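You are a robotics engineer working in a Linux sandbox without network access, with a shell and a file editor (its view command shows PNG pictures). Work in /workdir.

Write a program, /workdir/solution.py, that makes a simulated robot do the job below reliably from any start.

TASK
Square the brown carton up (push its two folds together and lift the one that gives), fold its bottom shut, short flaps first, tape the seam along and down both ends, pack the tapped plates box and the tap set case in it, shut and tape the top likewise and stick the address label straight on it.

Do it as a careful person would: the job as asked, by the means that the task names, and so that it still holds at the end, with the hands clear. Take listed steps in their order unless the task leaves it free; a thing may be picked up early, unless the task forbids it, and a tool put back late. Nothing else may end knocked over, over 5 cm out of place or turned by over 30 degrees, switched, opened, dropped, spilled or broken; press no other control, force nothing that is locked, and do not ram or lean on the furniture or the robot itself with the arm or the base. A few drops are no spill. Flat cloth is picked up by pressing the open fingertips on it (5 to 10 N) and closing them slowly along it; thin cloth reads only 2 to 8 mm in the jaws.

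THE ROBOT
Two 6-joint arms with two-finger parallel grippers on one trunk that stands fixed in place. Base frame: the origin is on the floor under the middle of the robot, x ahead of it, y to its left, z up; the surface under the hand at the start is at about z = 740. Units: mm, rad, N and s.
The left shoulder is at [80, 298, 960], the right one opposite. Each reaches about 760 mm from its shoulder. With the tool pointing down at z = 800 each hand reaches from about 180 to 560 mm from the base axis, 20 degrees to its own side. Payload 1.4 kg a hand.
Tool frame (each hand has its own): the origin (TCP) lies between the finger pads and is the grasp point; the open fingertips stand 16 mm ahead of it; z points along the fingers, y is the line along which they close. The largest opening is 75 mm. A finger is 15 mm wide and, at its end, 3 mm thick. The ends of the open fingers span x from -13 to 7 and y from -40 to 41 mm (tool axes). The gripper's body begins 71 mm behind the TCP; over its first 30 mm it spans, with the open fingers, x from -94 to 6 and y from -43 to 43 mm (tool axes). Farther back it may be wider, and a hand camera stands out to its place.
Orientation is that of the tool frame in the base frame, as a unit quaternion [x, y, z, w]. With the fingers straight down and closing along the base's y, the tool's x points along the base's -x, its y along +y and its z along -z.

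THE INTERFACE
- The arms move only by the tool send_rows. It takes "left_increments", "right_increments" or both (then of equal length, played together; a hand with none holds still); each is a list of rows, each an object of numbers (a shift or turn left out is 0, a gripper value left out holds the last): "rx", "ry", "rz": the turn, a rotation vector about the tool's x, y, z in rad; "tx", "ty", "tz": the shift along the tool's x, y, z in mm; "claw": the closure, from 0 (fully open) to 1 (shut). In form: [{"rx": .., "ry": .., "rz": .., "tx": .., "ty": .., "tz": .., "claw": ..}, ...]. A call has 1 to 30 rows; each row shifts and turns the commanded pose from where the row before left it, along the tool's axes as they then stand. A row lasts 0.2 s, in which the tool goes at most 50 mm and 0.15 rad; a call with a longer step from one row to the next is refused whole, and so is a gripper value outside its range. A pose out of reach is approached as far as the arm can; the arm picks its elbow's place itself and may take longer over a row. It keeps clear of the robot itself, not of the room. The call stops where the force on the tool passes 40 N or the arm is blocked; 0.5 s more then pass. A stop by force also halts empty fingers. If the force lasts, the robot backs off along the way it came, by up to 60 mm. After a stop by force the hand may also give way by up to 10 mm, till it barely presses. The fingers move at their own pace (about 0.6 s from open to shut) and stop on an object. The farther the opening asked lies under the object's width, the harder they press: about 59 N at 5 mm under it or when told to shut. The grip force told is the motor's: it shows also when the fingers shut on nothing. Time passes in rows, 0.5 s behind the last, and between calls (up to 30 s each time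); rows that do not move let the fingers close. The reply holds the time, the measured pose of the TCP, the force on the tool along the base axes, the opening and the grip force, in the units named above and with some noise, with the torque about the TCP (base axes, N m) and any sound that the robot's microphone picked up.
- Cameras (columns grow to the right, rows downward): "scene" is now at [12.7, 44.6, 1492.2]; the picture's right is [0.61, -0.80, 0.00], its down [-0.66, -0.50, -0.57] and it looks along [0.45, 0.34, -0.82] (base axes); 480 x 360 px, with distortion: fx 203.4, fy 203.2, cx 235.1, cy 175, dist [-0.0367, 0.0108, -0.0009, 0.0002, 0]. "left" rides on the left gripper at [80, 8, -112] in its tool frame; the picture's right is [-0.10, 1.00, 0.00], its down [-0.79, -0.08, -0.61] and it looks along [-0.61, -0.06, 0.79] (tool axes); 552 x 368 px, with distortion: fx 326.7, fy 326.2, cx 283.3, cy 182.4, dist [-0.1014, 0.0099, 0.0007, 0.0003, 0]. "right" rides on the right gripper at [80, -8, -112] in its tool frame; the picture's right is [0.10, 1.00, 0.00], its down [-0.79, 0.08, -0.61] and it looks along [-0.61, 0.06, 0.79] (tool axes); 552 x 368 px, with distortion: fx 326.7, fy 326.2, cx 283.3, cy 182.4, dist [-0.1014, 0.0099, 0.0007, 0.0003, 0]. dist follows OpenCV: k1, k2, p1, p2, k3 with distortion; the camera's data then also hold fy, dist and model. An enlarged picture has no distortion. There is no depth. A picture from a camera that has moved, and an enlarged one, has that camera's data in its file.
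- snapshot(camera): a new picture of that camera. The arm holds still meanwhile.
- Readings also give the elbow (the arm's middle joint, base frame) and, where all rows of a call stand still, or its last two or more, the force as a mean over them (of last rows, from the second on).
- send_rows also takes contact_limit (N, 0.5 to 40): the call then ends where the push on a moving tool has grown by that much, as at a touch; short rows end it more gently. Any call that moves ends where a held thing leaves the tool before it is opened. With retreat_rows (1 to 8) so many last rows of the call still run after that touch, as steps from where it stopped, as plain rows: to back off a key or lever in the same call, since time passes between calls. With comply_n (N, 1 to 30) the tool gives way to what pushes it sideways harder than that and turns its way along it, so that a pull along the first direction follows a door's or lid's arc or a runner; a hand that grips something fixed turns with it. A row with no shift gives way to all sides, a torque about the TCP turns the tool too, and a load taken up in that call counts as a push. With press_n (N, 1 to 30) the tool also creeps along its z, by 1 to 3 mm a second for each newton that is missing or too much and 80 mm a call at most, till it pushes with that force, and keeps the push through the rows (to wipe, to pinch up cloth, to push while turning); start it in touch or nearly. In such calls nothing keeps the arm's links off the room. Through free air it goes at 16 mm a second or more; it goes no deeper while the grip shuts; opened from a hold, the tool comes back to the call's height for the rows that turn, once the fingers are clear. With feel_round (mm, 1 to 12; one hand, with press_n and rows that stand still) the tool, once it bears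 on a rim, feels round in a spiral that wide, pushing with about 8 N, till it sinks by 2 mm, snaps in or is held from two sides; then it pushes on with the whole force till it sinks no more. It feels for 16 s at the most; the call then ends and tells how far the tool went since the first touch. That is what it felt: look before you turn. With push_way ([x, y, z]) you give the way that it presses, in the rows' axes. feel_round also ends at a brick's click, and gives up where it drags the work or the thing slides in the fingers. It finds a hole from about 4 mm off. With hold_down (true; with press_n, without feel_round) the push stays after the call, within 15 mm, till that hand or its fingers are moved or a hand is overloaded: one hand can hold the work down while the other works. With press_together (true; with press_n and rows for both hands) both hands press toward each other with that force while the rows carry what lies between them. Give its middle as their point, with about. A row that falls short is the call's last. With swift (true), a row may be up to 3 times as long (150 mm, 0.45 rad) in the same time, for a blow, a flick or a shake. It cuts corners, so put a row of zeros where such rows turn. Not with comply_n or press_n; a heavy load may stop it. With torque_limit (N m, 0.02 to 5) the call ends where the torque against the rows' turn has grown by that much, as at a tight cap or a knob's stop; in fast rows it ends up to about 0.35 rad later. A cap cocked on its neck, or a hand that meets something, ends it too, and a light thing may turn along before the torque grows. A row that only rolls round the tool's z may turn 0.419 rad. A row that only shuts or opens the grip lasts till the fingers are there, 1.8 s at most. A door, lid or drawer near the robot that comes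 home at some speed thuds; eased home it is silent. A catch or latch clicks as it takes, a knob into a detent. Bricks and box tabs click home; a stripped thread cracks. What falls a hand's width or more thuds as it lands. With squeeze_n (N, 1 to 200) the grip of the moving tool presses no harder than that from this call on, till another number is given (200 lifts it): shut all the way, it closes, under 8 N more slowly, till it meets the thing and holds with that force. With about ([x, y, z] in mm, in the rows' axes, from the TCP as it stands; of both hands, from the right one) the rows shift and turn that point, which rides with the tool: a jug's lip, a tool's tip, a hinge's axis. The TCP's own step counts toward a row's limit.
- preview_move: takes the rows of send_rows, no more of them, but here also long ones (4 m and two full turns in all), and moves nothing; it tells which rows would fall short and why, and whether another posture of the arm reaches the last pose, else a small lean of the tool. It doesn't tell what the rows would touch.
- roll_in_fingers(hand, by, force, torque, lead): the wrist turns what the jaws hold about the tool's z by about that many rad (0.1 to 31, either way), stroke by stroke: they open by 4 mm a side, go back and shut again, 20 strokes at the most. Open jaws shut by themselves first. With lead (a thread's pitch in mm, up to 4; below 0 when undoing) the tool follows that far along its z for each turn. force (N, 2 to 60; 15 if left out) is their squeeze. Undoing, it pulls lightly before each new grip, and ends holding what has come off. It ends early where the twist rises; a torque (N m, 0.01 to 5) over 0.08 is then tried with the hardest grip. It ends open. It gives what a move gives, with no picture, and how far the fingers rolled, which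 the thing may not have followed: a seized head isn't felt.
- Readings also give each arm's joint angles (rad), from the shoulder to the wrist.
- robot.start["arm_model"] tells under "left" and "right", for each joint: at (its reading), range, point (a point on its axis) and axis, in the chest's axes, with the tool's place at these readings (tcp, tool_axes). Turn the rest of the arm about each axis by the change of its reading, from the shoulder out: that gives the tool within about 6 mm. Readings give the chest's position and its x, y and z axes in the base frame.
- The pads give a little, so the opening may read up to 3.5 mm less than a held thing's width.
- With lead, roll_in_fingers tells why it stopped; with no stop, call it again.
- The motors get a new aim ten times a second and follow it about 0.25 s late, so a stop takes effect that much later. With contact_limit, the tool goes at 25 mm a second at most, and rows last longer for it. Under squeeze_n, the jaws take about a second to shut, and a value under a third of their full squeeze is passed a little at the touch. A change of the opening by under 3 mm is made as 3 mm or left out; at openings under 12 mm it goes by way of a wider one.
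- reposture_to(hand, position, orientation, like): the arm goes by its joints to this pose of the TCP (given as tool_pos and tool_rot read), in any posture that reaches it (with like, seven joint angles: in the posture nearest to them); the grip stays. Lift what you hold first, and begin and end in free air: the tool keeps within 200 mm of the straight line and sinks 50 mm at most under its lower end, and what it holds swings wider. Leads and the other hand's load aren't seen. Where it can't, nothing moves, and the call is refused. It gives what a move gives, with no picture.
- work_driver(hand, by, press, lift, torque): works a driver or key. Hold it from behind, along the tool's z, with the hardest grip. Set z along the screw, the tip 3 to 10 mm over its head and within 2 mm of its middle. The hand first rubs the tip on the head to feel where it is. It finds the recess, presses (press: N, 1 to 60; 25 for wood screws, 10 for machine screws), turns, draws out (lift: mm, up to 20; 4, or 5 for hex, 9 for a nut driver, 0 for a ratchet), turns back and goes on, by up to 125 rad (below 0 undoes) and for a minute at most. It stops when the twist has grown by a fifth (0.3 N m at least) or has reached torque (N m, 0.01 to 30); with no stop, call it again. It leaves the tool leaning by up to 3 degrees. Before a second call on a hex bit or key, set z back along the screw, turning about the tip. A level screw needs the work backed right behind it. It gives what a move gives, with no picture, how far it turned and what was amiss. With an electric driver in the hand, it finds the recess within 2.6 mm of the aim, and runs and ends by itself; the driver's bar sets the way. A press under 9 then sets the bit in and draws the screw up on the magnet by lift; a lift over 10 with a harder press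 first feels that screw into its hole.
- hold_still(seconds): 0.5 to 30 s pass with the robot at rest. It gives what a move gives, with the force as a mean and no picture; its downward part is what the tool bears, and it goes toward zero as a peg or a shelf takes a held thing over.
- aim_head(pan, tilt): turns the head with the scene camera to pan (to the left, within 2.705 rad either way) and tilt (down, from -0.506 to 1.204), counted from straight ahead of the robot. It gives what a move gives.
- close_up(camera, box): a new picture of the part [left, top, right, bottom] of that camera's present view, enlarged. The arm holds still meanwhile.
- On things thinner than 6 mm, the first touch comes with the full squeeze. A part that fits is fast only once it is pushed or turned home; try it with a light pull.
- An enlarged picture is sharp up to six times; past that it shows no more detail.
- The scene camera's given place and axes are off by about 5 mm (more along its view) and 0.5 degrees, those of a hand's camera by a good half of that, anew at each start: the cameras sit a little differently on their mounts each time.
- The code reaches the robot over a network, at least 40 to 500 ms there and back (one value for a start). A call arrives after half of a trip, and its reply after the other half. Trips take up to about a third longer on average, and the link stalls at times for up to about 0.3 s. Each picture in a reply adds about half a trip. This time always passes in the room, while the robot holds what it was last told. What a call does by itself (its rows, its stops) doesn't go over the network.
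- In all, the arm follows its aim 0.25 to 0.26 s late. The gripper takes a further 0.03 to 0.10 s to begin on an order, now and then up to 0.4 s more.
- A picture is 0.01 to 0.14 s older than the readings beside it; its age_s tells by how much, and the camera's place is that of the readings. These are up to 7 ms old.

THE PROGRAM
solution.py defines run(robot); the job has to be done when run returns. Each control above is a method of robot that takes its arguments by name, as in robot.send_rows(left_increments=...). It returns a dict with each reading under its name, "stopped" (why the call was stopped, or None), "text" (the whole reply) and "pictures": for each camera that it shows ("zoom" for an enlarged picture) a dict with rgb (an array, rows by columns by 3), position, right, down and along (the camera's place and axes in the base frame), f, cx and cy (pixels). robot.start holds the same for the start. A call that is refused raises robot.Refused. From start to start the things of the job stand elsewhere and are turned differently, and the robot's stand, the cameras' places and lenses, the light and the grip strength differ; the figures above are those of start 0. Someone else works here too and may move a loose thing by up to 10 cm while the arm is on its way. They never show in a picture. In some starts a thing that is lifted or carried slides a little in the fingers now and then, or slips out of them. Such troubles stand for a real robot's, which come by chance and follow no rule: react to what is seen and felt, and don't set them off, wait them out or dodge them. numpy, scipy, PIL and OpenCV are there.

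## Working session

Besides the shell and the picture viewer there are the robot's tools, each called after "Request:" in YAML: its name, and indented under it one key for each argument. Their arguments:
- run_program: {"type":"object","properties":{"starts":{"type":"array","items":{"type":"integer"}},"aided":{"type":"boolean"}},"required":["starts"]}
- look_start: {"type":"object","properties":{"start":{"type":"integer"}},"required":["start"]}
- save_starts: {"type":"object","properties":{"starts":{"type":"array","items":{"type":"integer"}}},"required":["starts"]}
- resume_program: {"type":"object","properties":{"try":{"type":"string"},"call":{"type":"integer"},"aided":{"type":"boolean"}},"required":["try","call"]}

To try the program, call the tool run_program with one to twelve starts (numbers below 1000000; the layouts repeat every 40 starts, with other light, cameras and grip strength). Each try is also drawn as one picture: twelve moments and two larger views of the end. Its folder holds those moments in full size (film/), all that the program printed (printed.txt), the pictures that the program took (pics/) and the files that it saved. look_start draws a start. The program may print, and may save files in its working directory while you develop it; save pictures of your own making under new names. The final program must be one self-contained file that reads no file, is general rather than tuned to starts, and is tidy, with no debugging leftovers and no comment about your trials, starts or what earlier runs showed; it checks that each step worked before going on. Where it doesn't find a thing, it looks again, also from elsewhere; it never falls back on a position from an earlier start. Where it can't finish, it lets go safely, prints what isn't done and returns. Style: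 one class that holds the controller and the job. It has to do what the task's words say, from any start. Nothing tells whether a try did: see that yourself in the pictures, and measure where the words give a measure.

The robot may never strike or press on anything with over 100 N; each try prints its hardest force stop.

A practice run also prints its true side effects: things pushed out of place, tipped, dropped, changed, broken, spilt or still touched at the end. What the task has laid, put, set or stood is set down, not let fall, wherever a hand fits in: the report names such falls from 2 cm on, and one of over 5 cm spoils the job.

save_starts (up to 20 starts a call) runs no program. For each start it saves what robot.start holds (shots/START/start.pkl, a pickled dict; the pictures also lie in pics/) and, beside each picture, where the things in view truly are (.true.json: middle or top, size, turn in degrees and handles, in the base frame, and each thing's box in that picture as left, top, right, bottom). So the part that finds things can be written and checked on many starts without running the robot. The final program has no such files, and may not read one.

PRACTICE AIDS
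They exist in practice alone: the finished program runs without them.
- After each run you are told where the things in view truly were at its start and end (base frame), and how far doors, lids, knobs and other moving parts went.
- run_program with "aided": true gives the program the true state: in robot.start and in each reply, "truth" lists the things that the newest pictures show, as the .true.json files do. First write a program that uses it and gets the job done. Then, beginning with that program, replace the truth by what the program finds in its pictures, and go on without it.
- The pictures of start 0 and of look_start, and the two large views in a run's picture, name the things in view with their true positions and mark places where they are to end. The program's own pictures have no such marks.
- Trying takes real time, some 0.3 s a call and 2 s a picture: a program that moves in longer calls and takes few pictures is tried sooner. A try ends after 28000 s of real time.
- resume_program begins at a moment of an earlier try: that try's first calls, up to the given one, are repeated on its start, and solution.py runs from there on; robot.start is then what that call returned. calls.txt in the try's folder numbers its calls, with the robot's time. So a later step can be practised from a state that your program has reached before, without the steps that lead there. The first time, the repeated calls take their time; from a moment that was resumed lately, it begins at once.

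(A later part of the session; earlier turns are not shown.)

```bash
cd /workdir && cat prog/20_vision.py prog/30_motion.py
```

```text
# Pictures

def project(picture, points):
    local = at(inv(picture['pose']), points)
    xy = local[..., :2] / np.maximum(local[..., 2:], 1)
    r2 = np.minimum((xy ** 2).sum(-1, keepdims=True), 2.5)
    k1, k2, p1, p2 = picture['dist'][:4]
    bent = xy * (1 + r2 * (k1 + r2 * k2) + 2 * xy @ [[p2], [p1]]) + r2 * vec(p2, p1)
    return picture['middle'] + picture['focus'] * bent


def on_plane(picture, pixels, plane):
    """Where the rays through pixels of an enlarged picture meet the x-y plane of a pose."""
    xy = (np.asarray(pixels) - picture['middle']) / picture['focus']
    rot, origin = picture['pose'][:3, :3], picture['pose'][:3, 3]
    rays = xy @ rot[:, :2].T + rot[:, 2]
    return origin + rays * ((plane[:3, 3] - origin) @ plane[:3, 2] / (rays @ plane[:3, 2]))[..., None]


def sample(image, pixels, outside=np.nan):
    return map_coordinates(image, [pixels[..., 1], pixels[..., 0]], order=1, cval=outside)


def silhouette(picture, solid, margin=0):
    mask = np.zeros(picture['rgb'].shape[:2], np.uint8)
    for B, half in solid:
        pixels = np.clip(project(picture, at(B, CORNERS * (half + margin))), -9999, 9999)
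        cv2.fillConvexPoly(mask, cv2.convexHull(np.int32(pixels.round())), 1)
    return mask > 0


def discs(picture, balls, margin):
    mask = np.zeros(picture['rgb'].shape[:2], np.uint8)
    radii = (balls[:, 3] + margin) * picture['focus'][0] / np.maximum(at(inv(picture['pose']), balls[:, :3])[:, 2], 200)
    for middle, radius in zip(project(picture, balls[:, :3]).astype(int).tolist(), radii):
        cv2.circle(mask, middle, int(radius), 1, -1)
    return mask > 0


def table_colour(picture):
    """The colour that grey has in this light."""
    pixels = picture['rgb'][silhouette(picture, [(pose((520, 50, TABLE)), vec(220, 520, 1))])] + 1.0
    return pixels[np.argsort(pixels[:, 0] / pixels[:, 2])][len(pixels) // 10:len(pixels) // 2].mean(0)


def colour_mask(picture, name, grey):
    red, green, blue = np.log(cv2.GaussianBlur(picture['rgb'] / grey, (0, 0), 0.7) + 0.15).transpose(2, 0, 1)
    mask = {'carton': (red - blue > 0.34) & (red - green < 0.65), 'gun': red - green > 0.65,
            'tap set case': blue - red > 0.3}[name]
    return binary_opening(binary_fill_holes(mask & ~picture['hidden']), iterations=2)


def spread(points, states):
    """Points of a thing at the origin, carried to each of many states."""
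    x, y, yaw = states.T.reshape(3, -1, *[1] * (points.ndim - 1))
    flat = (points[..., 0] + 1j * points[..., 1]) * np.exp(1j * np.radians(yaw)) + x + 1j * y
    return np.stack(np.broadcast_arrays(flat.real, flat.imag, points[..., 2]), -1)


def search(score, middle, span, step, radius):
    """The x, y and yaw within a span round the middle that score best, from coarse to fine; and that score."""
    scale = vec(1, 1, np.degrees(1 / radius))
    ranges = [np.linspace(m - s, m + s, 1 + int(np.ceil(2 * s / d))) for m, s, d in zip(middle, span, step * scale)]
    states = np.stack(np.meshgrid(*ranges), -1).reshape(-1, 3)
    while True:
        scores = np.concatenate([score(states[first:first + 4000], step) for first in range(0, len(states), 4000)])
        states = states[np.argsort(-scores)[:30]]
        if step < 0.6:
            return states[0], scores.max()
        step /= 2
        states = (states[:, None] + np.array(list(np.ndindex(3, 3, 3))) * step * scale - step * scale).reshape(-1, 3)
        states = np.unique(states.round(3), axis=0)


def find_bright(picture, box, middle, span):
    """Where the outline of a box, given at the origin, is brighter inside than outside; and how well, up to 1."""
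    B, half = box
    image = np.where(picture['hidden'], np.nan, cv2.GaussianBlur(np.log(picture['rgb'].mean(-1) + 15), (0, 0), 0.8))
    normals = np.array([AHEAD, LEFT, -AHEAD, -LEFT])[:, None]
    pixel = norm(vec(*middle[:2], TABLE) - picture['pose'][:3, 3]) / picture['focus'][0]

    def score(states, step):
        rim = normals + np.roll(normals, 1, 0) * np.linspace(-0.85, 0.85, 4 if step > 8 else 12)[:, None]
        contrast = 0
        for level in (UP, -UP)[:1 + int(half[2] > 5)]:
            inner, outer = (spread(at(B, (rim + level) * half + normals * side * max(0.8 * step, pixel)), states)
                            for side in (-1, 1))
            seen = level[2] > 0 or ((outer - inner) * (picture['pose'][:3, 3] - inner)).sum(-1) > 0
            contrast += seen * (sample(image, project(picture, inner)) - sample(image, project(picture, outer)))
        sides = np.nan_to_num(contrast / (abs(contrast) + 0.08), nan=0.2).mean(-1)
        return 0.7 * sides.mean(-1) + 0.3 * sides.min(-1)

    return search(score, middle, span, 11, norm(half))


def find_coloured(picture, mask, solid, middle, span):
    """About where a solid, given at the origin, lies within a mask."""
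    points = balls_of(solid, 25)[:, :3]
    points = np.random.default_rng(0).permutation(points)[:120]
    image = cv2.GaussianBlur(np.where(picture['hidden'], 0.5, mask), (0, 0), 2)

    def score(states, step):
        return sample(image, project(picture, spread(points, states)), 0.3).mean(-1)

    return search(score, middle, span, 20, norm(points[:, :2]).max())[0]


def fit_outline(picture, mask, solid_of, state, freedom):
    """The state near a given one whose solid has the mask's outline; and how well they overlap, up to 1."""
    pixel = norm(vec(*state[:2], TABLE) - picture['pose'][:3, 3]) / picture['focus'][0]
    unseen = np.pad(binary_dilation(picture['hidden'], iterations=2)[2:-2, 2:-2], 2, constant_values=True)
    outside = distance_transform_edt(~(mask | unseen))
    rim = np.argwhere(mask & ~binary_erosion(mask) & ~unseen & silhouette(picture, solid_of(state), 35))[:, ::-1]
    rim = rim[::1 + len(rim) // 300]
    free = np.flatnonzero(freedom)
    shares = np.linspace(0, 1, 4)[:, None, None, None]

    def changed(change):
        return state + np.bincount(free, change * freedom[free], len(state))

    def misfit(change):
        pixels = project(picture, corners(solid_of(changed(change))))
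        depths = []
        for box in pixels:
            hull = box[cv2.convexHull(np.float32(box), returnPoints=False)[:, 0]]
            normals = (np.roll(hull, -1, 0) - hull)[:, ::-1] * (1, -1)
            depths.append(((rim @ normals.T - (hull * normals).sum(1)) / (norm(normals) + 1e-9)).max(1))
        edges = pixels[:, EDGES[:, 0]] * shares + pixels[:, EDGES[:, 1]] * (1 - shares)
        beyond = np.maximum(sample(outside, edges, 0).ravel() - 0.5, 0)
        return np.r_[(np.min(depths, 0) + 0.5) * pixel, 0.5 * beyond * pixel, 3 * change]

    change = np.zeros(len(free))
    for loss in ('soft_l1', 'cauchy'):
        change = least_squares(misfit, change, loss=loss, f_scale=2, xtol=1e-3, ftol=1e-4, max_nfev=25).x
    solid = solid_of(changed(change))
    model = silhouette(picture, solid) & ~unseen
    spilt = mask & silhouette(picture, solid, 35) & ~binary_fill_holes(silhouette(picture, solid, 2)) & ~unseen
    return changed(change), (model & mask).sum() / max((model | spilt).sum(), 50)


def matches(reference, picture, plane, half, pitch, reach):
    """Points of a printed plane as the reference shows them, and their pixels in another picture."""
    patch, border = 12, 12 + reach
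    corner = -half[:2] - (border + patch) * pitch
    grid = np.stack(np.meshgrid(*[np.arange(c, -c, pitch) for c in corner], 0), -1)[:, :, 0]
    flats = [sample(np.log(np.float32(p['rgb'][..., 2]) + 15), project(p, at(plane, grid)), 5)
             for p in (reference, picture)]
    known, seen = (cv2.GaussianBlur(flat, (0, 0), 1.3) - cv2.GaussianBlur(flat, (0, 0), 5) for flat in flats)
    inside = np.pad(np.ones(np.subtract(known.shape, 2 * (border + patch)), np.uint8), border + patch)
    features = cv2.goodFeaturesToTrack(known, 120, 0.02, 12, mask=inside, blockSize=9)
    pairs = []
    for x, y in [] if features is None else features[:, 0].astype(int):
        likeness = cv2.matchTemplate(seen[y - border:y + border + 1, x - border:x + border + 1],
                                     known[y - patch:y + patch + 1, x - patch:x + patch + 1], cv2.TM_CCOEFF_NORMED)
        _, best, _, (i, j) = cv2.minMaxLoc(likeness)
        if best > (0.85 if pitch < 2 else 0.6) and 0 < min(i, j) and max(i, j) < 2 * reach:
            before, after = likeness[(j, j - 1), (i - 1, i)], likeness[(j, j + 1), (i + 1, i)]
            peak = vec(i, j) - reach + (before - after) / (2 * (before + after - 2 * best) - 1e-9)
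            pairs.append([(x, y), peak + (x, y)])
    pairs = np.reshape(pairs, (-1, 2, 2))
    if len(pairs) > 8:
        pairs = pairs[cv2.findHomography(pairs[:, 0], pairs[:, 1], cv2.RANSAC, 2)[1].ravel() > 0]
    points = at(plane, np.pad(corner + pairs * pitch, ((0, 0), (0, 0), (0, 1))))
    return points[:, 0], project(picture, points[:, 1])


def sighting(sheet, picture, rounds):
    """Pixels of a printed sheet (picture, plane, half sizes), and the same in a hand's picture."""
    reference, plane, half = sheet

    def moved(change):
        return dict(picture, pose=picture['pose'] @ nudge(change))

    for pitch, reach in rounds:
        points, pixels = matches(reference, picture, plane, half, pitch, reach)
        if len(points) < 5:
            return None
        picture = moved(least_squares(lambda change: np.r_[(project(moved(change), points) - pixels).ravel(),
                                                           change / 3], np.zeros(6)).x)
    return project(reference, points), pixels


def fingertips(pictures):
    """Pixels of the open fingers' tips, from pictures of one hand that have their pose in its frame."""
    steady = np.percentile([picture['rgb'].mean(-1) for picture in pictures], 70, axis=0)
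    tips = []
    for x, y in project(pictures[0], OPEN_TIPS).astype(int) - 25:
        window = steady[y:y + 60, x:x + 50]
        rows, columns = np.nonzero(binary_opening(window < (np.percentile(window, 3) + np.median(window)) / 2))
        tips.append((x + columns[rows < rows.min() + 3].mean(), y + rows.min() - 0.5))
    return np.array(tips)


# How far things usually are from where they are read: six joints, or a shift and a turn.
USUAL_ERRORS = {'scene camera': (5, 5, 8, 0.5, 0.5, 0.5), 'leaflet': (0, 0, 20, 5, 5, 0),
                **{hand + ' base': (4, 4, 4, 1, 1, 0) for hand in SIDE},
                **{hand + ' joints': (1, 1, 1, 3, 3, 3) for hand in SIDE},
                **{hand + ' camera': (2, 2, 3, 0.3, 0.3, 0.3) for hand in SIDE}}
PLAY = np.radians([0.05, 0.05, 0.05, 0.2, 0.2, 0.35])


def stand(hand, errors):
    return pose(base(hand)) @ nudge(errors[hand + ' base']) @ pose(-base(hand))


def true_tool(hand, q, errors):
    """The pose of the tool at the motors' readings q."""
    return stand(hand, errors) @ fk(hand, q + np.radians(errors[hand + ' joints']) - sag(hand, q))


def adjustment(sheets, views):
    """The errors of the arms and of the cameras' mounts under which all views of the sheets agree."""
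    pictures = {hand: [view['picture'] for view in views if view['hand'] == hand] for hand in SIDE}
    if min(map(len, pictures.values())) < 3:
        raise RuntimeError("the hands' cameras do not see the leaflet")
    tips = {hand: fingertips(pictures[hand]) for hand in SIDE}

    def errors_of(shares):
        return dict(zip(USUAL_ERRORS, shares.reshape(-1, 6) * list(USUAL_ERRORS.values())))

    def miss(view, errors, played=0):
        hand, picture = view['hand'], view['picture']
        camera = true_tool(hand, view['joints'] + played, errors) @ picture['pose'] @ nudge(errors[hand + ' camera'])
        misses = []
        for name, (there, here) in view['seen'].items():
            reference, plane, _ = sheets[name]
            points = on_plane(dict(reference, pose=reference['given'] @ nudge(errors['scene camera'])), there,
                              plane @ nudge(errors.get(name, np.zeros(6))))
            misses.append((project(dict(picture, pose=camera), points) - here) * 9 / np.sqrt(len(here) + 30))
        return np.concatenate(misses, None)

    def misfit(shares):
        errors = errors_of(shares)
        misses = [project(dict(first, pose=first['pose'] @ nudge(errors[hand + ' camera'])), OPEN_TIPS) - tips[hand]
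                  for hand, (first, *_) in pictures.items()]
        for view, effect in zip(views, effects):
            whole = miss(view, errors)
            played = np.linalg.solve(effect @ effect.T + np.eye(6), effect @ whole)
            misses += [whole - played @ effect, played]
        misses = np.concatenate(misses, None)
        return np.r_[misses / (1 + misses ** 2) ** 0.25, shares]

    shares = np.zeros(6 * len(USUAL_ERRORS))
    for _ in range(2):
        guess = errors_of(shares)
        effects = [[miss(view, guess, step) for step in np.diag(PLAY)] - miss(view, guess) for view in views]
        fit = least_squares(misfit, shares, ftol=1e-2)
        shares = fit.x
    if fit.cost > 40 * len(views):
        raise RuntimeError('the cameras do not agree')
    return errors_of(shares)


# Where each thing is sought (middle and span of x, y and yaw), and the things that look like it.
SOUGHT = {'leaflet': (vec(610, -50, 0), (130, 250, 14), ()),
          'label': (vec(560, 150, 0), (210, 300, 70), ('leaflet',)),
          'gun': (vec(500, -320, 20), (220, 200, 90), ()),
          'carton': (np.r_[420, -70, 15, form(90, 88)], (170, 220, 85), ('gun',)),
          'tap set case': (vec(450, 160, 0), (230, 460, 90), ('label',)),
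          'tapped plates box': (vec(450, 160, 0), (230, 460, 90), ('leaflet', 'label', 'tap set case'))}


class Packer:
    """Drives the robot through the job."""

    def __init__(self, robot):
        self.robot = robot
        self.readings = dict(robot.start)
        self.heard = ''
        self.random = np.random.default_rng(0)
        self.errors = {part: np.zeros(6) for part in USUAL_ERRORS}
        self.sent = {hand: self.read_pose(hand) for hand in SIDE}
        self.things = {}  # the state of each thing that stands on the table
        self.held = {}  # for a hand, the name of what it holds and the tool's pose in that thing's frame
        self.scene = self.grey = self.drawings = None
        self.gun_home = None

    # Readings and rows. All poses are true ones; only read_pose and sent are in the motors' terms.

    def call(self, control, **arguments):
        reply = getattr(self.robot, control)(**arguments)
        self.readings.update(reply)
        self.heard += str(reply.get('heard') or '')
        return reply

    def read_pose(self, hand):
        rot = Rotation.from_quat(self.readings[hand + '_tool_rot']).as_matrix()
        return pose(self.readings[hand + '_tool_pos'], rot)

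    def opening(self, hand):
        return self.readings[hand + '_opening']

    def tool(self, hand):
        return true_tool(hand, ik(hand, self.read_pose(hand)), self.errors)

    def aim(self, hand):
        return true_tool(hand, ik(hand, self.sent[hand]), self.errors)

    def motors(self, hand, T):
        """The motors' readings at which the tool has a pose."""
        q = ik(hand, inv(stand(hand, self.errors)) @ T) - np.radians(self.errors[hand + ' joints'])
        return q + sag(hand, q)

    def slack(self, hand, T):
        """How many degrees the nearest joint is from its end at a pose."""
        q = ik(hand, inv(stand(hand, self.errors)) @ T) - np.radians(self.errors[hand + ' joints'])
        return np.degrees(min((q - JOINT_LOW).min(), (JOINT_HIGH - q).min(), q[2] - FOREARM_BEND - 0.2)) - 1

    def play(self, paths, openings=None, **options):
        """Sends each hand through its poses, one a row."""
        for first in range(0, max(map(len, paths.values())), 30):
            arguments = {}
            for hand, path in paths.items():
                rows = arguments[hand + '_increments'] = []
                for T in path[first:first + 30]:
                    goal = fk(hand, self.motors(hand, T))
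                    step = inv(self.sent[hand]) @ goal
                    rows.append(dict(zip(('rx', 'ry', 'rz', 'tx', 'ty', 'tz'), np.r_[rotvec(step), step[:3, 3]].tolist())))
                    if openings and hand in openings:
                        rows[-1]['claw'] = float(np.clip(1 - openings[hand] / 75, 0, 1))
                    self.sent[hand] = goal
            try:
                reply = self.call('send_rows', **arguments, **options)
                trouble = reply['stopped'] or ('out of reach' in reply['text'] and 'a pose was out of reach')
            except self.robot.Refused as refusal:
                trouble = str(refusal)
            if trouble:
                self.sent.update({hand: self.read_pose(hand) for hand in paths})
                raise RuntimeError(trouble)

    def move(self, goals, speed=150, openings=None, **options):
        """Takes the hands in step along straight lines, each to a pose or through a list of them."""
        goals = {hand: goal if isinstance(goal, list) else [goal] for hand, goal in goals.items()}
        paths = {hand: [self.aim(hand)] for hand in goals}
        for leg in range(max(map(len, goals.values()))):
            ends = {hand: (paths[hand][-1], goal[min(leg, len(goal) - 1)]) for hand, goal in goals.items()}
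            steps = [inv(A) @ B for A, B in ends.values()]
            count = 1 + int(max(max(norm(D[:3, 3]) / (0.2 * speed), norm(rotvec(D)) / 0.12) for D in steps))
            for hand, (A, B) in ends.items():
                paths[hand] += [between(A, B, (row + 1) / count) for row in range(count)]
        self.play({hand: path[1:] for hand, path in paths.items()}, openings, **options)

    def push_on(self, goals, **options):
        """Like move, but the joints keep the tension that they have, so a hand under load gets there."""
        most = vec(0.02, 0.025, 0.025, 0.22, 0.22, 0.15)
        tensed = {}
        for hand, goal in goals.items():
            tension = np.clip(ik(hand, self.aim(hand)) - ik(hand, self.tool(hand)), -most, most)
            tensed[hand] = [fk(hand, ik(hand, T) + tension) for T in (goal if isinstance(goal, list) else [goal])]
        self.move(tensed, **options)

    def relax(self, *hands):
        self.move({hand: self.tool(hand) for hand in hands}, speed=80)

    def grip(self, hand, opening, squeeze=200):
        self.play({hand: [self.aim(hand)] * 6}, {hand: opening}, squeeze_n=squeeze)
        return self.opening(hand)

    def wait(self, seconds):
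        self.call('hold_still', seconds=seconds)

    # Ways through free air

    def obstacles(self, *but):
        return ROBOT + sum((bulk(name, state) for name, state in self.things.items() if name not in but), [])

    def balls(self, hand, T=None, opening=None):
        q = ik(hand, self.tool(hand) if T is None else T)
        balls = arm_balls(hand, q, self.opening(hand) if opening is None else opening)
        return np.vstack([balls, self.load(hand, q)])

    def load(self, hand, q):
        if hand not in self.held:
            return np.zeros((0, 4))
        name, grip = self.held[hand]
        return np.pad(at(fk(hand, q) @ inv(grip), LOADS[name]), ((0, 0), (0, 1)))

    def room(self, hand, poses, opening, solid):
        """How well a hand gets through poses: its least gap from a solid, cut where a joint nears its end."""
        slack = min(self.slack(hand, T) for T in poses)
        if slack < 0:
            return slack - 100
        return min(2 * slack, min(gap(self.balls(hand, T, opening), solid) for T in poses))

    def route(self, hand, goal, opening):
        """Joint angles that lead a hand to a pose past all that is known, by few and short detours."""
        solid, other = self.obstacles() + TABLE_TOP, self.balls(OTHER[hand])

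        def clearance(q):
            balls = np.vstack([arm_balls(hand, q, opening), self.load(hand, q)])
            return min(gap(balls, solid), (cdist(balls[:, :3], other[:, :3]) - balls[:, 3:] - other[:, 3]).min() - 20)

        def free(a, b):
            for q in np.linspace(a, b, 2 + int(abs(b - a) @ reach / 20)):
                if clearance(q) < min(22, *(near - 3 + abs(q - end) @ reach / 12 for end, near in ends)):
                    return False
            return True

        reach = vec(400, 400, 330, 240, 180, 100)
        start, end = ik(hand, self.aim(hand)), ik(hand, goal)
        ends = [(start, clearance(start)), (end, clearance(end))]
        if free(start, end):
            return [start, end]
        trees = [[start]], [[end]]
        for attempt in range(1500):
            grown, met = trees[attempt % 2], trees[1 - attempt % 2]
            way = grown[int(len(grown) * self.random.random() ** 3)]
            via = way[-1] + self.random.normal(0, self.random.uniform(20, 130) / reach)
            via = np.clip(via, np.maximum(JOINT_LOW + 0.15, (-1.3, -0.4, 0.7, -2, -1.3, -3)), JOINT_HIGH - 0.2)
            if np.allclose(ik(hand, fk(hand, via)), via) and clearance(via) > 22 and free(way[-1], via):
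                grown.append(way + [via])
                for rest in met[:1] + sorted(met[1:], key=lambda w: abs(w[-1] - via) @ reach)[:2]:
                    if free(via, rest[-1]):
                        return (grown[-1] + rest[::-1])[::-1 if attempt % 2 else 1]
        raise RuntimeError(f'the {hand} hand finds no free way')

    def travel(self, hand, goal, opening=None):
        """Takes a hand through free air to a pose."""
        way = self.route(hand, goal, max(self.opening(hand), opening or 0))
        path = []
        for a, b in zip(way, way[1:]):
            fine = [fk(hand, q) for q in np.linspace(a, b, 21)]
            steps = [inv(A) @ B for A, B in zip(fine, fine[1:])]
            count = 1 + int(20 * max(max(norm(D[:3, 3]) / 42, norm(rotvec(D)) / 0.13) for D in steps))
            path += [fk(hand, q) for q in np.linspace(a, b, count + 1)]
        self.play({hand: path}, None if opening is None else {hand: opening})

    def stand_clear(self, *hands):
        """Takes the hands out of the scene camera's view of the table."""
        for hand in hands or SIDE:
            goal = fk(hand, vec(0.75 * SIDE[hand], -0.05, 1.75, 1.2, 0, 0))
            if self.held.get(hand, [None])[0] == 'gun':
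                goal = fk(hand, vec(-0.3, -0.3, 1.9, 0.45, 0, 0))
            if norm(goal[:3, 3] - self.aim(hand)[:3, 3]) > 30:
                self.travel(hand, goal)
```

```bash
cd /workdir && cat prog/40_look.py prog/50_handling.py
```

```text
    # Looking

    def picture(self, camera, box=None):
        """A new picture, with the camera's true pose and the part that the arms hide."""
        if box:
            shot = self.call('close_up', camera=camera, box=box)['pictures']['zoom']
        else:
            shot = self.call('snapshot', camera=camera)['pictures'][camera]
        given = pose(shot['position'], np.column_stack([shot['right'], shot['down'], shot['along']]))
        picture = {'rgb': np.asarray(shot['rgb']), 'given': given, 'pose': given @ nudge(self.errors[camera + ' camera']),
                   'focus': vec(shot['f'], shot.get('fy', shot['f'])), 'middle': vec(shot['cx'], shot['cy']),
                   'dist': shot.get('dist', np.zeros(5))}
        if camera == 'scene':
            return dict(picture, hidden=discs(picture, np.vstack([self.balls(hand) for hand in SIDE]), 16))
        picture['pose'] = self.tool(camera) @ inv(self.read_pose(camera)) @ picture['pose']
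        hidden = np.zeros(picture['rgb'].shape[:2], np.uint8)
        for finger in np.split(self.balls(camera)[:2 * len(FINGER), :3], 2):
            outline = project(picture, finger[:, None] + 2 * CORNERS).reshape(-1, 2)
            cv2.fillConvexPoly(hidden, cv2.convexHull(np.int32(outline)), 1)
        return dict(picture, hidden=(hidden > 0) | silhouette(picture, placed(self.tool(camera), RAIL)))

    def view(self, points, margin=40):
        """An enlarged picture of the scene camera that holds the points."""
        pixels = project(self.scene, np.reshape(points, (-1, 1, 3)) + CORNERS * (margin, margin, 0)).reshape(-1, 2)
        size = vec(*self.scene['rgb'].shape[1::-1])
        half = size / 2 * np.clip((np.ptp(pixels, axis=0) / size).max(), 1 / 6, 1)
        middle = np.clip((pixels.min(0) + pixels.max(0)) / 2, half, size - half)
        return self.picture('scene', np.r_[middle - half, middle + half].round().astype(int).tolist())

    def spot(self, name, picture, middle, span, freedom=()):
        """A thing's state from a picture, within a span round the middle, and how well it fits."""
        alike = sum((bulk(other, self.things[other]) for other in SOUGHT[name][2] if other in self.things), [])
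        hidden = picture['hidden'] | silhouette(picture, alike)
        if name == 'carton':
            hidden |= discs(picture, self.drawings, 4)
        picture = dict(picture, hidden=hidden)
        solid = shape(name, np.r_[0, 0, 0, middle[3:]])
        if name in ('leaflet', 'label', 'tapped plates box'):
            state, fit = find_bright(picture, solid[0], middle, span)
            return state, fit + 0.25
        mask = colour_mask(picture, name, self.grey)
        state = np.r_[find_coloured(picture, mask, solid, middle[:3], span), middle[3:]]
        return fit_outline(picture, mask, lambda state: shape(name, state), state, np.r_[30, 30, 15, freedom])

    def overview(self):
        return self.view([(220, -500, TABLE), (220, 520, TABLE), (760, 0, 1020)], 10)

    def find(self, name, forms=None, freedom=()):
        """Seeks a thing all over the table, with the hands out of the way and from several turns of the head."""
        self.stand_clear()
        middle, span, _ = SOUGHT[name]
        for pan in (0, 0.3, -0.3):
            if pan:
                self.turn_head(pan)
            overview, found = self.overview(), []
            for rest in forms or [self.things.get(name, middle)[3:]]:
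                state, _ = self.spot(name, overview, np.r_[middle[:3], rest], span)
                found.append(self.spot(name, self.view(corners(shape(name, state))), state, (15, 15, 10), freedom))
            if pan:
                self.turn_head(0)
            state, fit = max(found, key=lambda pair: pair[1])
            if fit > 0.7:
                self.things[name] = state
                return state
        raise RuntimeError(f'the {name} is not to be seen')

    def still_there(self, name, camera='scene'):
        """Whether a thing is where it was last seen. A hand's camera also sharpens that place."""
        before = self.things[name]
        picture = self.view(corners(shape(name, before))) if camera == 'scene' else self.picture(camera)
        state, fit = self.spot(name, picture, before, (12, 12, 8))
        if fit < 0.75 or norm((state - before)[:3] * (1, 1, 1.5)) > 10:
            return False
        if camera != 'scene':
            self.things[name] = state
        return True

    def approach(self, name, plan, opening, camera='scene'):
        """Takes hands to the poses that a plan gives for a thing's state, and anew if it is moved meanwhile."""
        for _ in range(4):
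            for hand, T in plan(self.things[name]).items():
                self.travel(hand, eased(hand, T), opening)
            before = self.things[name]
            if self.still_there(name, camera):
                return self.things[name]
            self.find(name)
        raise RuntimeError(f'the {name} does not stay where it is seen')

    def turn_head(self, pan):
        self.call('aim_head', pan=pan, tilt=0.95)
        self.scene = self.picture('scene')

    def survey(self):
        self.turn_head(0)
        self.stand_clear()
        overview = self.overview()
        self.grey = table_colour(overview)
        leaflet = shape('leaflet', self.find('leaflet'))
        brown = np.argwhere(colour_mask(overview, 'carton', self.grey) & silhouette(overview, leaflet))[:, ::-1]
        self.drawings = np.pad(on_plane(overview, brown, leaflet[0][0]), ((0, 0), (0, 1)))
        for name in list(SOUGHT)[1:]:
            self.find(name)

    def outlooks(self, hand, plane, count):
        """Poses from which a hand's camera sees the middle of a plane, each unlike the others."""
        solid, poses = self.obstacles() + TABLE_TOP, []
        for _ in range(1000):
            eye = self.random.uniform((200, -100, 880), (560, 420, 1160)) * (1, SIDE[hand], 1)
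            sight = unit(plane[:3, 3] - eye)
            T = tip_pose(eye, axes(sight, AHEAD) @ rz(self.random.uniform(0, 360)) @ ry(24), CAMERA)
            if (sight @ plane[:3, 2] < -0.55 and 150 < norm(plane[:3, 3] - eye) < 480 and self.slack(hand, T) > 10
                    and gap(self.balls(hand, T, 75), solid) > 55):
                poses.append(T)
        if len(poses) <= count:
            return poses
        joints = np.array([ik(hand, T) for T in poses]) * (2, 2, 2, 1.5, 1.5, 0.7)
        chosen = [np.argmax(norm(joints - joints.mean(0)))]
        while len(chosen) < count:
            chosen.append(np.argmax(cdist(joints, joints[chosen]).min(1)))
        return [poses[k] for k in chosen]

    def views_from(self, hand, T, sheets):
        """What a hand's camera sees of the printed sheets from a pose."""
        self.travel(hand, T, 75)
        self.wait(0.5)
        picture, read = self.picture(hand), self.read_pose(hand)
        rounds = ((3, 36), (1.5, 8), (1, 5)) if len(sheets) == 1 else ((1.2, 16), (0.8, 5))
        seen = {name: pixels for name, sheet in sheets.items() if (pixels := sighting(sheet, picture, rounds))}
        return [{'hand': hand, 'joints': ik(hand, read), 'seen': seen,
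                 'picture': dict(picture, pose=inv(read) @ picture['given'])}] if seen else []

    def calibrate(self):
        """Finds the errors of the arms and the cameras' mounts from printed things that all the cameras see."""
        self.survey()
        sheets, views = {}, []
        for tour in ({'leaflet': 7}, {'label': 4, 'tap set case': 4}):
            for name in tour:
                B, half = shape(name, self.things[name])[0]
                sheets[name] = self.view(corners([(B, half)]), 15), B @ pose(UP * half[2]), half - 8
            for hand in SIDE:
                poses = [T for name, count in tour.items() for T in self.outlooks(hand, sheets[name][1], count)]
                for T in sorted(poses, key=lambda T: ik(hand, T)[5]):
                    views += self.views_from(hand, T, sheets)
                self.stand_clear(hand)
            self.errors = adjustment(sheets, views)
            self.survey()

    # Picking and placing

    def pick(self, hand, name, grips):
        """Lifts a thing by the handiest of some grips."""
        width = GRIP_WIDTH[name]
        opening = min(width + 30, 72)

        def handiest(state):
            return max(grips, key=lambda grip: self.grip_room(hand, name, state, grip))

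        def above(state):
            return {hand: shifted(frame(name, state) @ handiest(state) @ pose((30, 0, 0)), UP * 80)}

        for _ in range(3):
            grip = handiest(self.approach(name, above, 75, hand))
            F = frame(name, self.things[name])
            self.move({hand: [shifted(F @ grip, UP * 45), F @ grip]}, 90, {hand: opening})
            if abs(self.grip(hand, 0, 200 if name == 'gun' else 22) - width + 1) < 4:
                self.held[hand] = name, grip
                state = self.things.pop(name)
                self.move({hand: self.holding(hand, shifted(F, UP * 50))}, 90)
                return state
            self.grip(hand, opening)
            self.move({hand: shifted(F @ grip, UP * 60)})
            self.find(name)
        raise RuntimeError(f'the {name} cannot be gripped')

    def grip_room(self, hand, name, state, grip):
        T = frame(name, state) @ grip
        return min(self.room(hand, [T, shifted(T, UP * 55)], GRIP_WIDTH[name] + 20, self.obstacles(name)), 16)

    def holding(self, hand, F, force=(0, 0, 0)):
        """The command that puts the frame of what a hand holds at F, pushing there with a force."""
        name, grip = self.held[hand]
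        weight = (at(F, GUN_MIDDLE), UP * GUN_WEIGHT) if name == 'gun' else (F[:3, 3], UP * ITEM_WEIGHT)
        return loaded(hand, F @ grip, weight, (F[:3, 3], vec(*force)))

    def put(self, hand, state):
        """Sets what a hand holds down on the table."""
        name = self.held[hand][0]
        F = frame(name, state)
        self.travel(hand, self.holding(hand, shifted(F, UP * 50)))
        self.move({hand: self.holding(hand, shifted(F, UP * 10))}, 90)
        self.move({hand: F @ self.held[hand][1]}, 30)
        self.grip(hand, GRIP_WIDTH[name] + 20)
        del self.held[hand]
        self.things[name] = state
        self.move({hand: shifted(self.aim(hand), UP * 55)})

    def park(self, name, zone):
        """Sets an item down at the left, clear of a zone of balls."""
        self.pick(L, name, [item_grip(name, end, offset, pitch) for offset in (0, 20, -20)
                            for pitch in (0, 15, -15, 30) for end in (0, 180)])
        others = self.obstacles()

        def merit(state):
            solid = shape(name, state)
            return min(gap(zone, solid) - 30, gap(balls_of(solid), others) - 30,
                       self.grip_room(L, name, state, self.held[L][1])) - abs(state[1]) / 200

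        self.put(L, max((vec(x, y, yaw) for y in range(300, 541, 40) for x in (360, 400, 440) for yaw in (0, 180)),
                        key=merit))
```

```bash
cd /workdir && cat prog/60_carton.py prog/70_tape.py dev/dev.py exp/d3.py
```

```text
    # Squaring the carton

    def squaring_zone(self, state):
        """Balls where the carton and the hands will be while it is squared at a place."""
        overfolded = np.r_[at(on_table(state), LEFT * 120)[:2], state[2], form(90, -45)]
        holds = fold_holds(state, radius=158, back=15)
        return np.vstack([balls_of(carton_solid(state) + carton_solid(overfolded), 40)]
                         + [arm_balls(hand, ik(hand, T), 0) for hand, T in holds.items()])

    def squaring_room(self, state):
        slack = min(self.slack(hand, T) for angle in (0, 130) for hand, T in fold_holds(state, angle).items())
        return min(gap(self.squaring_zone(state), self.obstacles('carton', *ITEMS)), 6 * slack, state[0] - 350, 30)

    def make_room(self):
        """Parks the items that are in the way and slides the flat carton to where it can be squared."""
        work = balls_of([(on_table(WORK_SPOT), vec(120, 150, 20))], 30)
        for _ in range(8):
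            for name in ('carton', 'gun', *ITEMS):
                self.find(name)
            spot = state = self.things['carton']
            if self.squaring_room(state) < 15 or abs(state[2] - 4) > 12:
                spot = max((np.r_[x, y, 4, state[3:]] for x in range(380, 470, 15) for y in range(-180, 21, 20)),
                           key=lambda spot: self.squaring_room(spot) - norm(spot[:2] - (410, -60)) / 25)
            zone = np.vstack([work, self.squaring_zone(spot)]
                             + [balls_of(carton_solid(place), 30) + (0, 0, 0, 15) for place in np.linspace(state, spot, 4)])
            in_the_way = [name for name in ITEMS if gap(zone, shape(name, self.things[name])) < 18]
            if in_the_way:
                self.park(in_the_way[-1], zone)
            elif norm((spot - state)[:3] * (1, 1, 2)) > 12:
                self.slide(spot)
            else:
                return
        raise RuntimeError('there is no room to square the carton')

    def slide(self, spot):
        def room(station):
            holds = edge_holds(self.things['carton'], station, 10, 0)
            return min(min(self.room(hand, [T], 0, self.obstacles('carton')), T[0, 3] - 295, 15)
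                       for hand, T in holds.items())

        station = max((0, -30, 30, -60, 60, -90, 90), key=room)
        state = self.approach('carton', lambda state: edge_holds(state, station, 10, 40), 0)
        self.move(edge_holds(state, station, 10, -3), 50)
        levels = [at(self.tool(hand), TIP)[2] - TABLE + 3 for hand in SIDE]
        self.move(together([edge_holds(place, station, -6, levels) for place in np.linspace(state, spot, 8)]), 50)
        self.move(together([edge_holds(spot, station, 12, heights) for heights in (levels, 40)]), 80)

    def square(self):
        """Pushes the folds together and raises the right one, so far past square that it springs back to it."""
        farthest = 134
        for _ in range(8):
            begin = max(75 - self.things['carton'][SHEAR], 0)
            radius = 130 if begin else 155
            if not begin:
                self.make_room()
            state = self.approach('carton', lambda state: fold_holds(state, begin, radius + 5, 15, 30), 0)
            self.move({L: [fold_holds(state, back=3, height=6)[L], fold_holds(state, height=-6)[L]],
                       R: fold_holds(state, begin, radius, height=-3)[R]}, 40)
            level = 0 if begin else at(self.tool(R), TIP)[2] - TABLE + 2
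            way = [(begin, 120)] if begin else [(0, 152), (0, 120), (10, 116)]
            self.move({R: [fold_holds(state, *polar, height=level)[R] for polar in way]}, 30)
            print(tcarton(), level)
            self.move({R: [fold_holds(state, angle)[R] for angle in np.linspace(way[-1][0], farthest, 20)]}, 80)
            self.wait(5)
            print(farthest, tcarton())
            self.move({R: [fold_holds(state, angle)[R] for angle in range(farthest, 55, -8)]}, 100)
            self.move({L: fold_holds(state, back=35, height=30)[L], R: fold_holds(state, 50, 170)[R]})
            shear = self.find('carton', [form(90, 88), form(90, 40), form(90, 0)], (0, 30))[SHEAR]
            print(self.things['carton'][:5], tcarton())
            if shear < 3.5:
                return
            if shear < 30:
                farthest += int(np.clip(shear * 0.55, 2, 10))
        raise RuntimeError('the carton does not come square')

    # Turning the carton

    def tip_over(self, point, force, level):
        """Lifts the carton by a point (across, height) of its end walls till it has swung under that point, and
        sets it down with the point at a level."""
        def pinch(state, height=point[1], spare=0, force=0):
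            return wall_pinch(at(on_table(state), (point[0], 0, height)), state[2], spare, force)

        state = self.approach('carton', lambda state: pinch(state, spare=35), 0)
        top = 10 + norm(at(inv(on_table(state)), corners(carton_solid(state)))[..., ::2] - point).max()
        self.move(pinch(state, spare=6), 80)
        for heights in ([point[1]], np.linspace(point[1], top, 5), np.linspace(top, level - 5, 3)):
            self.move(together([pinch(state, height, 0, force) for height in heights]), 30)
            self.wait(1)
            print(' ', tcarton(), *[(at(self.aim(h), TIP) - at(self.tool(h), TIP)) @ rz(state[2]) for h in SIDE])
        self.move(pinch(state, level - 5, 30), 50)

    def stand_up(self):
        """Stands the open carton with its bottom, which lay toward the robot, up."""
        for _ in range(4):
            self.tip_over((-30, 72), 5, LONG_HINGE + FLAP + 30)
            if not self.find('carton', [form(), form(90)], (0, 3))[ROLL]:
                return
        raise RuntimeError('the carton does not stand up')

    def pinch_flap(self, hand, flap):
        for _ in range(3):
            H = hinge(self.approach('carton', lambda state: {hand: flap_pinch(hand, hinge(state, flap), 95)}, 60), flap)
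            self.move({hand: flap_pinch(hand, H, 25)}, 100)
            if self.grip(hand, 0) > 1:
                return H
            self.grip(hand, 60)
            self.move({hand: flap_pinch(hand, H, 95)})
            self.find('carton')
        raise RuntimeError("the carton's flap cannot be gripped")

    def settle(self):
        """Slides the standing carton to the work spot by a flap."""
        for _ in range(4):
            state = self.things['carton']
            print('settle', state[:5], tcarton())
            if norm((state[:3] - WORK_SPOT) / (15, 15, 5)) < 1:
                return
            self.pinch_flap(R, RIGHT_SHORT)
            hinges = [hinge(place, RIGHT_SHORT) for place in np.linspace(self.things['carton'], np.r_[WORK_SPOT, state[3:]], 8)]
            self.move({R: [flap_pinch(R, H, 33) for H in hinges] + [flap_pinch(R, hinges[-1], 25)]}, 70)
            self.grip(R, 60)
            self.move({R: flap_pinch(R, hinges[-1], 95)})
            self.things['carton'] = np.r_[WORK_SPOT, state[3:]]
            self.find('carton', freedom=(0, 3))
        raise RuntimeError('the carton does not come to the work spot')

    # Folding

    def crease_short(self):
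        """Folds the right short flap so far into the carton that it springs back to level."""
        held = self.pinch_flap(L, LEFT_SHORT)
        H = hinge(self.things['carton'], RIGHT_SHORT)

        def push(angle, opening=60, effort=1):
            force = effort * np.interp(angle, (0, 15, 50, 90), (0, 6, 6, 4))
            return on_flap(R, H, angle, opening, np.interp(angle, (0, 40, 90, 130), (0, 20, 15, 0)), 24, force)

        self.travel(R, push(-25), 60)
        self.move({R: [push(angle) for angle in range(-20, 111, 5)]}, 100)
        for angle, opening in ((125, 49), (140, 37), (150, 28)):
            self.move({R: [push(angle, opening)] * 3}, 60, {R: opening})
        self.wait(8)
        self.move({R: [push(angle, effort=0) for angle in range(140, 50, -10)] + [flap_pinch(R, H, 95)]}, 80, {R: 60})
        self.relax(L)
        self.grip(L, 60)
        self.move({L: flap_pinch(L, held, 95)})
        self.things['carton'][UPPER][RIGHT_SHORT] = 92
        print(tcarton())

    def fold(self, hand, H, push, goal=90):
        """Folds a flap down in strokes, by the poses that push gives for its angles, while the other hand
        keeps the carton where it is."""
        other, angle = OTHER[hand], 5
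        hold, tip = self.tool(other), at(inv(push(0)), flap_point(H, 0)[0])
        for _ in range(14):
            self.push_on({hand: push(angle), other: hold}, speed=100)
            drift = (at(self.tool(other), TIP) - at(hold, TIP)) * (1, 1, 0)
            out, _, up = at(inv(H), at(self.tool(hand), tip) - drift)
            reached = bearing((up, -out)) + 2
            print('%.0f/%.0f r%.0f' % (angle, reached, np.hypot(out, up)), tflaps(ENDS[0])[:3], end=' ')
            if reached > goal - 5:
                return
            angle = np.clip(reached + 22, angle, goal)
        raise RuntimeError('a flap does not go down')

    def fold_rest(self):
        """Sweeps the left short flap down and folds the long ones over it."""
        def ready(state, out=60, spare=25):
            point = at(carton_frame(state), (22, 0, SHORT_HINGE - 8))
            return {L: astride(hinge(state, LEFT_SHORT) @ pose((out, -22, 0)), 0, 70),
                    R: wall_pinch(point, state[2], spare)[R]}

        self.find('carton')
        self.grip(L, 70)
        self.grip(R, 0)
        state = self.approach('carton', ready, None)
        short = hinge(state, LEFT_SHORT) @ pose(LEFT * -22)
        near, far = (shifted(hinge(state, flap), rz(state[2]) @ LEFT * 30) for flap in (NEAR_LONG, FAR_LONG))
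        self.move(ready(state, 20, 0), 60)
        self.fold(L, short, lambda angle: astride(short, angle, 70), 97)
        print(tcarton())
        self.push_on({L: [astride(short @ pose(LEFT * -10), 95, 44)] * 4}, openings={L: 44})
        self.move({R: ready(state)[R]}, 60)
        state[UPPER][LEFT_SHORT] = 92
        self.travel(R, on_flap(R, near, -20), 70)
        self.fold(R, near, lambda angle: on_flap(R, near, angle))
        print(tcarton())
        self.relax(L)
        self.move({L: [flap_pinch(L, far, 85), flap_pinch(L, far, 85, 60), on_flap(L, far, -20, lean=30)]}, 100, {L: 70})
        self.fold(L, far, lambda angle: on_flap(L, far, angle, lean=30))
        print(tcarton())
        self.wait(8)
        self.move({L: [on_flap(L, far, angle, lean=30) for angle in range(85, 0, -10)],
                   R: [on_flap(R, near, angle) for angle in range(85, 0, -10)]})
        state[UPPER][:2] = 53

    # Taping

    def gun_rest(self):
        """A place for the gun beside the work, turned so that the hand can take it either way round."""
        others = self.obstacles('gun', 'carton') + [(on_table(WORK_SPOT), vec(170, 130, 100))]

        def merit(state):
            return min(gap(balls_of(bulk('gun', state), 40), others) - 15,
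                       *(self.slack(R, shifted(gun_frame(state) @ grip, UP * height))
                         for grip in (TAPING_GRIP, *CARRYING_GRIPS) for height in (0, 80)))

        return max((vec(x, y, yaw) for x in (400, 430, 460) for y in (-330, -355, -380) for yaw in range(30, 81, 10)),
                   key=merit)

    def take_gun(self):
        """Takes the gun for taping. The wrist cannot turn that far as the gun lies at first, so it is laid anew."""
        if self.grip_room(R, 'gun', self.find('gun'), TAPING_GRIP) < 12:
            state = self.pick(R, 'gun', CARRYING_GRIPS)
            if self.gun_home is None:
                self.gun_home = state
            self.put(R, self.gun_rest())
        self.pick(R, 'gun', [TAPING_GRIP])

    def return_gun(self):
        if self.gun_home is not None:
            self.pick(R, 'gun', CARRYING_GRIPS)
            self.put(R, self.gun_home)

    def run_tape(self):
        """Rolls the tape up one end of the carton, along the seam and down the other end, and cuts it."""
        def gun(along, height, slope, ahead=0, down=0):
            return self.holding(R, gun_on(state, along, height, slope), rz(state[2]) @ (0, ahead, -down))

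        def roll(*stations, speed=30):
            self.heard = ''
            self.move({R: [gun(*station) for station in stations]}, speed)
            G = inv(lid(state)) @ self.tool(R) @ inv(self.held[R][1])
            print(stations[-1], G[:3, 3], '%.0f' % bearing(-G[1:3, 0]), self.heard[:60], tcarton())

        wall = HALF_LENGTH + CARD / 2 + ROLLER
        self.find('carton')
        state = self.approach('carton', lambda state: {L: seam_hold(state, 65)}, 50)
        self.move({L: [seam_hold(state, 40, 2), seam_hold(state, 2, 14)]}, 40)
        self.push_on({L: seam_hold(state, 0)}, speed=40)
        self.travel(R, gun(-wall - 25, -58, 103))
        roll((-wall, -58, 103, 5))
        roll((-wall, -5, 103, 4))
        roll((-wall, 28, 100), (-90, 28, 95), (-90, ROLLER, 95, 0, 6))
        roll((-45, ROLLER, 95, 0, 6))
        self.move({L: [seam_hold(state, 0), shifted(seam_hold(state, 45), rz(state[2]) @ LEFT * 40)]}, 80)
        self.travel(L, side_hold(state, 30), 0)
        self.move({L: side_hold(state, 0, 9)}, 40)
        roll((0, ROLLER, 85, 0, 6), (50, ROLLER, 65, 0, 6), (98, ROLLER, 50, 0, 6))
        roll((98, 22, 48), (wall + 10, 22, 48), (wall + 10, -6, 45), (wall, -6, 43, -2))
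        roll((wall, -58, 43, -3))
        self.picture(L);self.view(corners(carton_solid(state)))
        for slope in (50, 58, 66, 74):
            roll((wall, -58, slope, -3))
            if 'snap' in self.heard:
                break
        roll((wall + 35, -58, 55), (wall + 35, 45, 55), speed=60)
        self.move({L: side_hold(state, 40)}, 80)
        state[UPPER] = 90
        self.stand_clear(R, L)


import base64, pickle, time, traceback, zlib
np.set_printoptions(precision=1, suppress=True, linewidth=200)
VERBOSE, ENDS = 0, []
KEEP = {}
LOG, TRUTH, SAVED, PICS = [], {}, {}, []


def note_truth(reply):
    for t in reply.get('truth') or []:
        TRUTH[t['name'].replace('brown carton ', '')] = dict(t, n=len(LOG))


class Dev(Packer):
    def call(self, control, **arguments):
        reply = super().call(control, **arguments)
        who = [f.name for f in traceback.extract_stack() if f.name not in ('call', 'play', 'run', '<module>')][-5:]
        LOG.append(dict({k: v for k, v in reply.items() if k != 'pictures'}, control=control, who=who,
                        tool={h: self.tool(h) for h in SIDE}, aim={h: self.aim(h) for h in SIDE}))
        note_truth(reply)
        if control in ('send_rows', 'hold_still'):
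            extra = [l for l in reply['text'].split('\n') if not l.startswith(('time_s', 'left_', 'right_', 'chest', 'head p', 'stop')) and 'joints allow' not in l]
            if extra or reply['stopped']:
                print('  #%d' % (len(LOG) + OFFSET), who[-3:], (reply['stopped'] or '')[:110], [e[:150] for e in extra])
        return reply

    def picture(self, camera, box=None):
        p = super().picture(camera, box)
        PICS.append(dict(p, camera=camera, n=len(LOG) + OFFSET, things=dict(self.things), read={h: self.read_pose(h) for h in SIDE}, tool={h: self.tool(h) for h in SIDE}, truth=dict(TRUTH)))
        return p

    def spot(self, name, picture, middle, span, freedom=()):
        state, fit = super().spot(name, picture, middle, span, freedom)
        for q in PICS[::-1]:
            if q['rgb'] is picture['rgb']:
                q.setdefault('spots', []).append((name, state, fit, middle, span, freedom));break
        self.last_spot = state, fit
        return state, fit

    def still_there(self, name, camera='scene'):
        before = self.things[name]
        ok = super().still_there(name, camera)
        d = (self.last_spot[0] - before)[:3]
        if VERBOSE or not ok or norm(d) > 5 or self.last_spot[1] < .85: print('  there?', name[:6], camera, ok, d, '%.2f' % self.last_spot[1], 'pic', len(PICS) - 1)
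        return ok

    def checkpoint(self, key):
        SAVED[key] = (len(LOG) + OFFSET, pickle.dumps(dict({k: v for k, v in self.__dict__.items() if k not in ('robot', 'readings')}, truth={k: dict(v, n=-1) for k, v in TRUTH.items()})),
                      {k: v for k, v in self.readings.items() if k not in ('pictures', 'truth', 'arm_model')})


def tflaps(end):
    return [round(TRUTH.get(k + ' ' + end + ' flap', {}).get('now', -99)) for k in ('front', 'back', 'left', 'right')]


def tcarton():
    try:
        fresh = lambda k: TRUTH.get(k, {}).get('n') == len(LOG)
        a, b = ('left wall', 'right wall') if fresh('left wall') and fresh('right wall') else ('brown carton', 'back wall')
        wall = [abs(TRUTH[k]['now'] - 180 * (k[0] == 'b')) for k in ('left wall', 'right wall', 'back wall') if fresh(k)]
        c = TRUTH['brown carton']
        return '%s yaw %.0f tilt %.0f wall %s %s%s' % (np.add(TRUTH[a]['centre'], TRUTH[b]['centre']) / 2, wrapped(c['yaw'] + 90, 180), c['tilt'], wall[:1], ' '.join(str(tflaps(e)) for e in ENDS), ' STALE' * (not (fresh(a) and fresh(b))))
    except KeyError:
        return ''


def run(robot):
    p = Dev.__new__(Dev)
    if RESUME:
        state, readings = pickle.loads(zlib.decompress(base64.b64decode(RESUME)))
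        p.__init__(type('Start', (), {'start': {**readings, **robot.start}}))
        p.__dict__.update(pickle.loads(state), robot=robot)
    else:
        p.__init__(robot)
    if RESUME and p.drawings is None:
        p.drawings = np.zeros((0, 4))
    TRUTH.update(p.__dict__.pop('truth', {}))
    note_truth(robot.start)
    t0 = time.process_time()
    try:
        experiment(p)
    except Exception as e:
        print(*['%s:%d' % (f.name, f.lineno) for f in traceback.extract_tb(e.__traceback__)[1:]], repr(e)[:300])
    finally:
        p.checkpoint('end')
        try:
            blind(p)
        except Exception:
            pass
        print('calls', len(LOG), 'pics', len(PICS), 'cpu %.0f' % (time.process_time() - t0))
        open('log.pkl', 'wb').write(zlib.compress(pickle.dumps(dict(log=LOG, saved=SAVED, pics=PICS, offset=OFFSET)), 1))


def tstate(name):
    T = TRUTH
    try:
        if name == 'carton':
            a, b = (vec(*T[k]['centre']) for k in ('brown carton', 'back wall'))
            return vec(*((a + b) / 2)[:2], T['brown carton']['yaw'] + 90)
        if name == 'gun':
            g = T['red tape gun']
            return vec(*(g['handles'][0] + rz(g['yaw']) @ vec(131, 24, 0))[:2], g['yaw'])
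        t = T['address label' if name == 'label' else name]
        return vec(*t['centre'][:2], t['yaw'] + 90 * (name == 'label'))
    except KeyError:
        return np.full(3, np.nan)


def errors(p):
    for name in list(p.things)[1:]:
        e = p.things[name][:3] - tstate(name)
        print(name[:6], np.r_[e[:2], wrapped(e[2], 180)], end=' ')
    print()


def blind(p):
    p.picture('scene', [120, 90, 400, 300])
    for h in SIDE:
        if h not in p.held and 1 < p.opening(h) < 5: p.grip(h, 40)
        p.travel(h, fk(h, vec(0.75 * SIDE[h], -0.3, 1.2, -0.3, 0, 0)))
    p.call('aim_head', pan=0, tilt=-0.5); p.picture('scene')
def experiment(p):
    if FIRST is None: p.calibrate();p.checkpoint(1)
    for k,f in ((2,p.make_room),(3,p.square),(4,p.stand_up),(5,p.settle),(6,p.crease_short),(7,p.fold_rest)):
        ENDS[:]=["bottom"]*(k>5)
        if k>(FIRST or 0): f();p.checkpoint(k)
```

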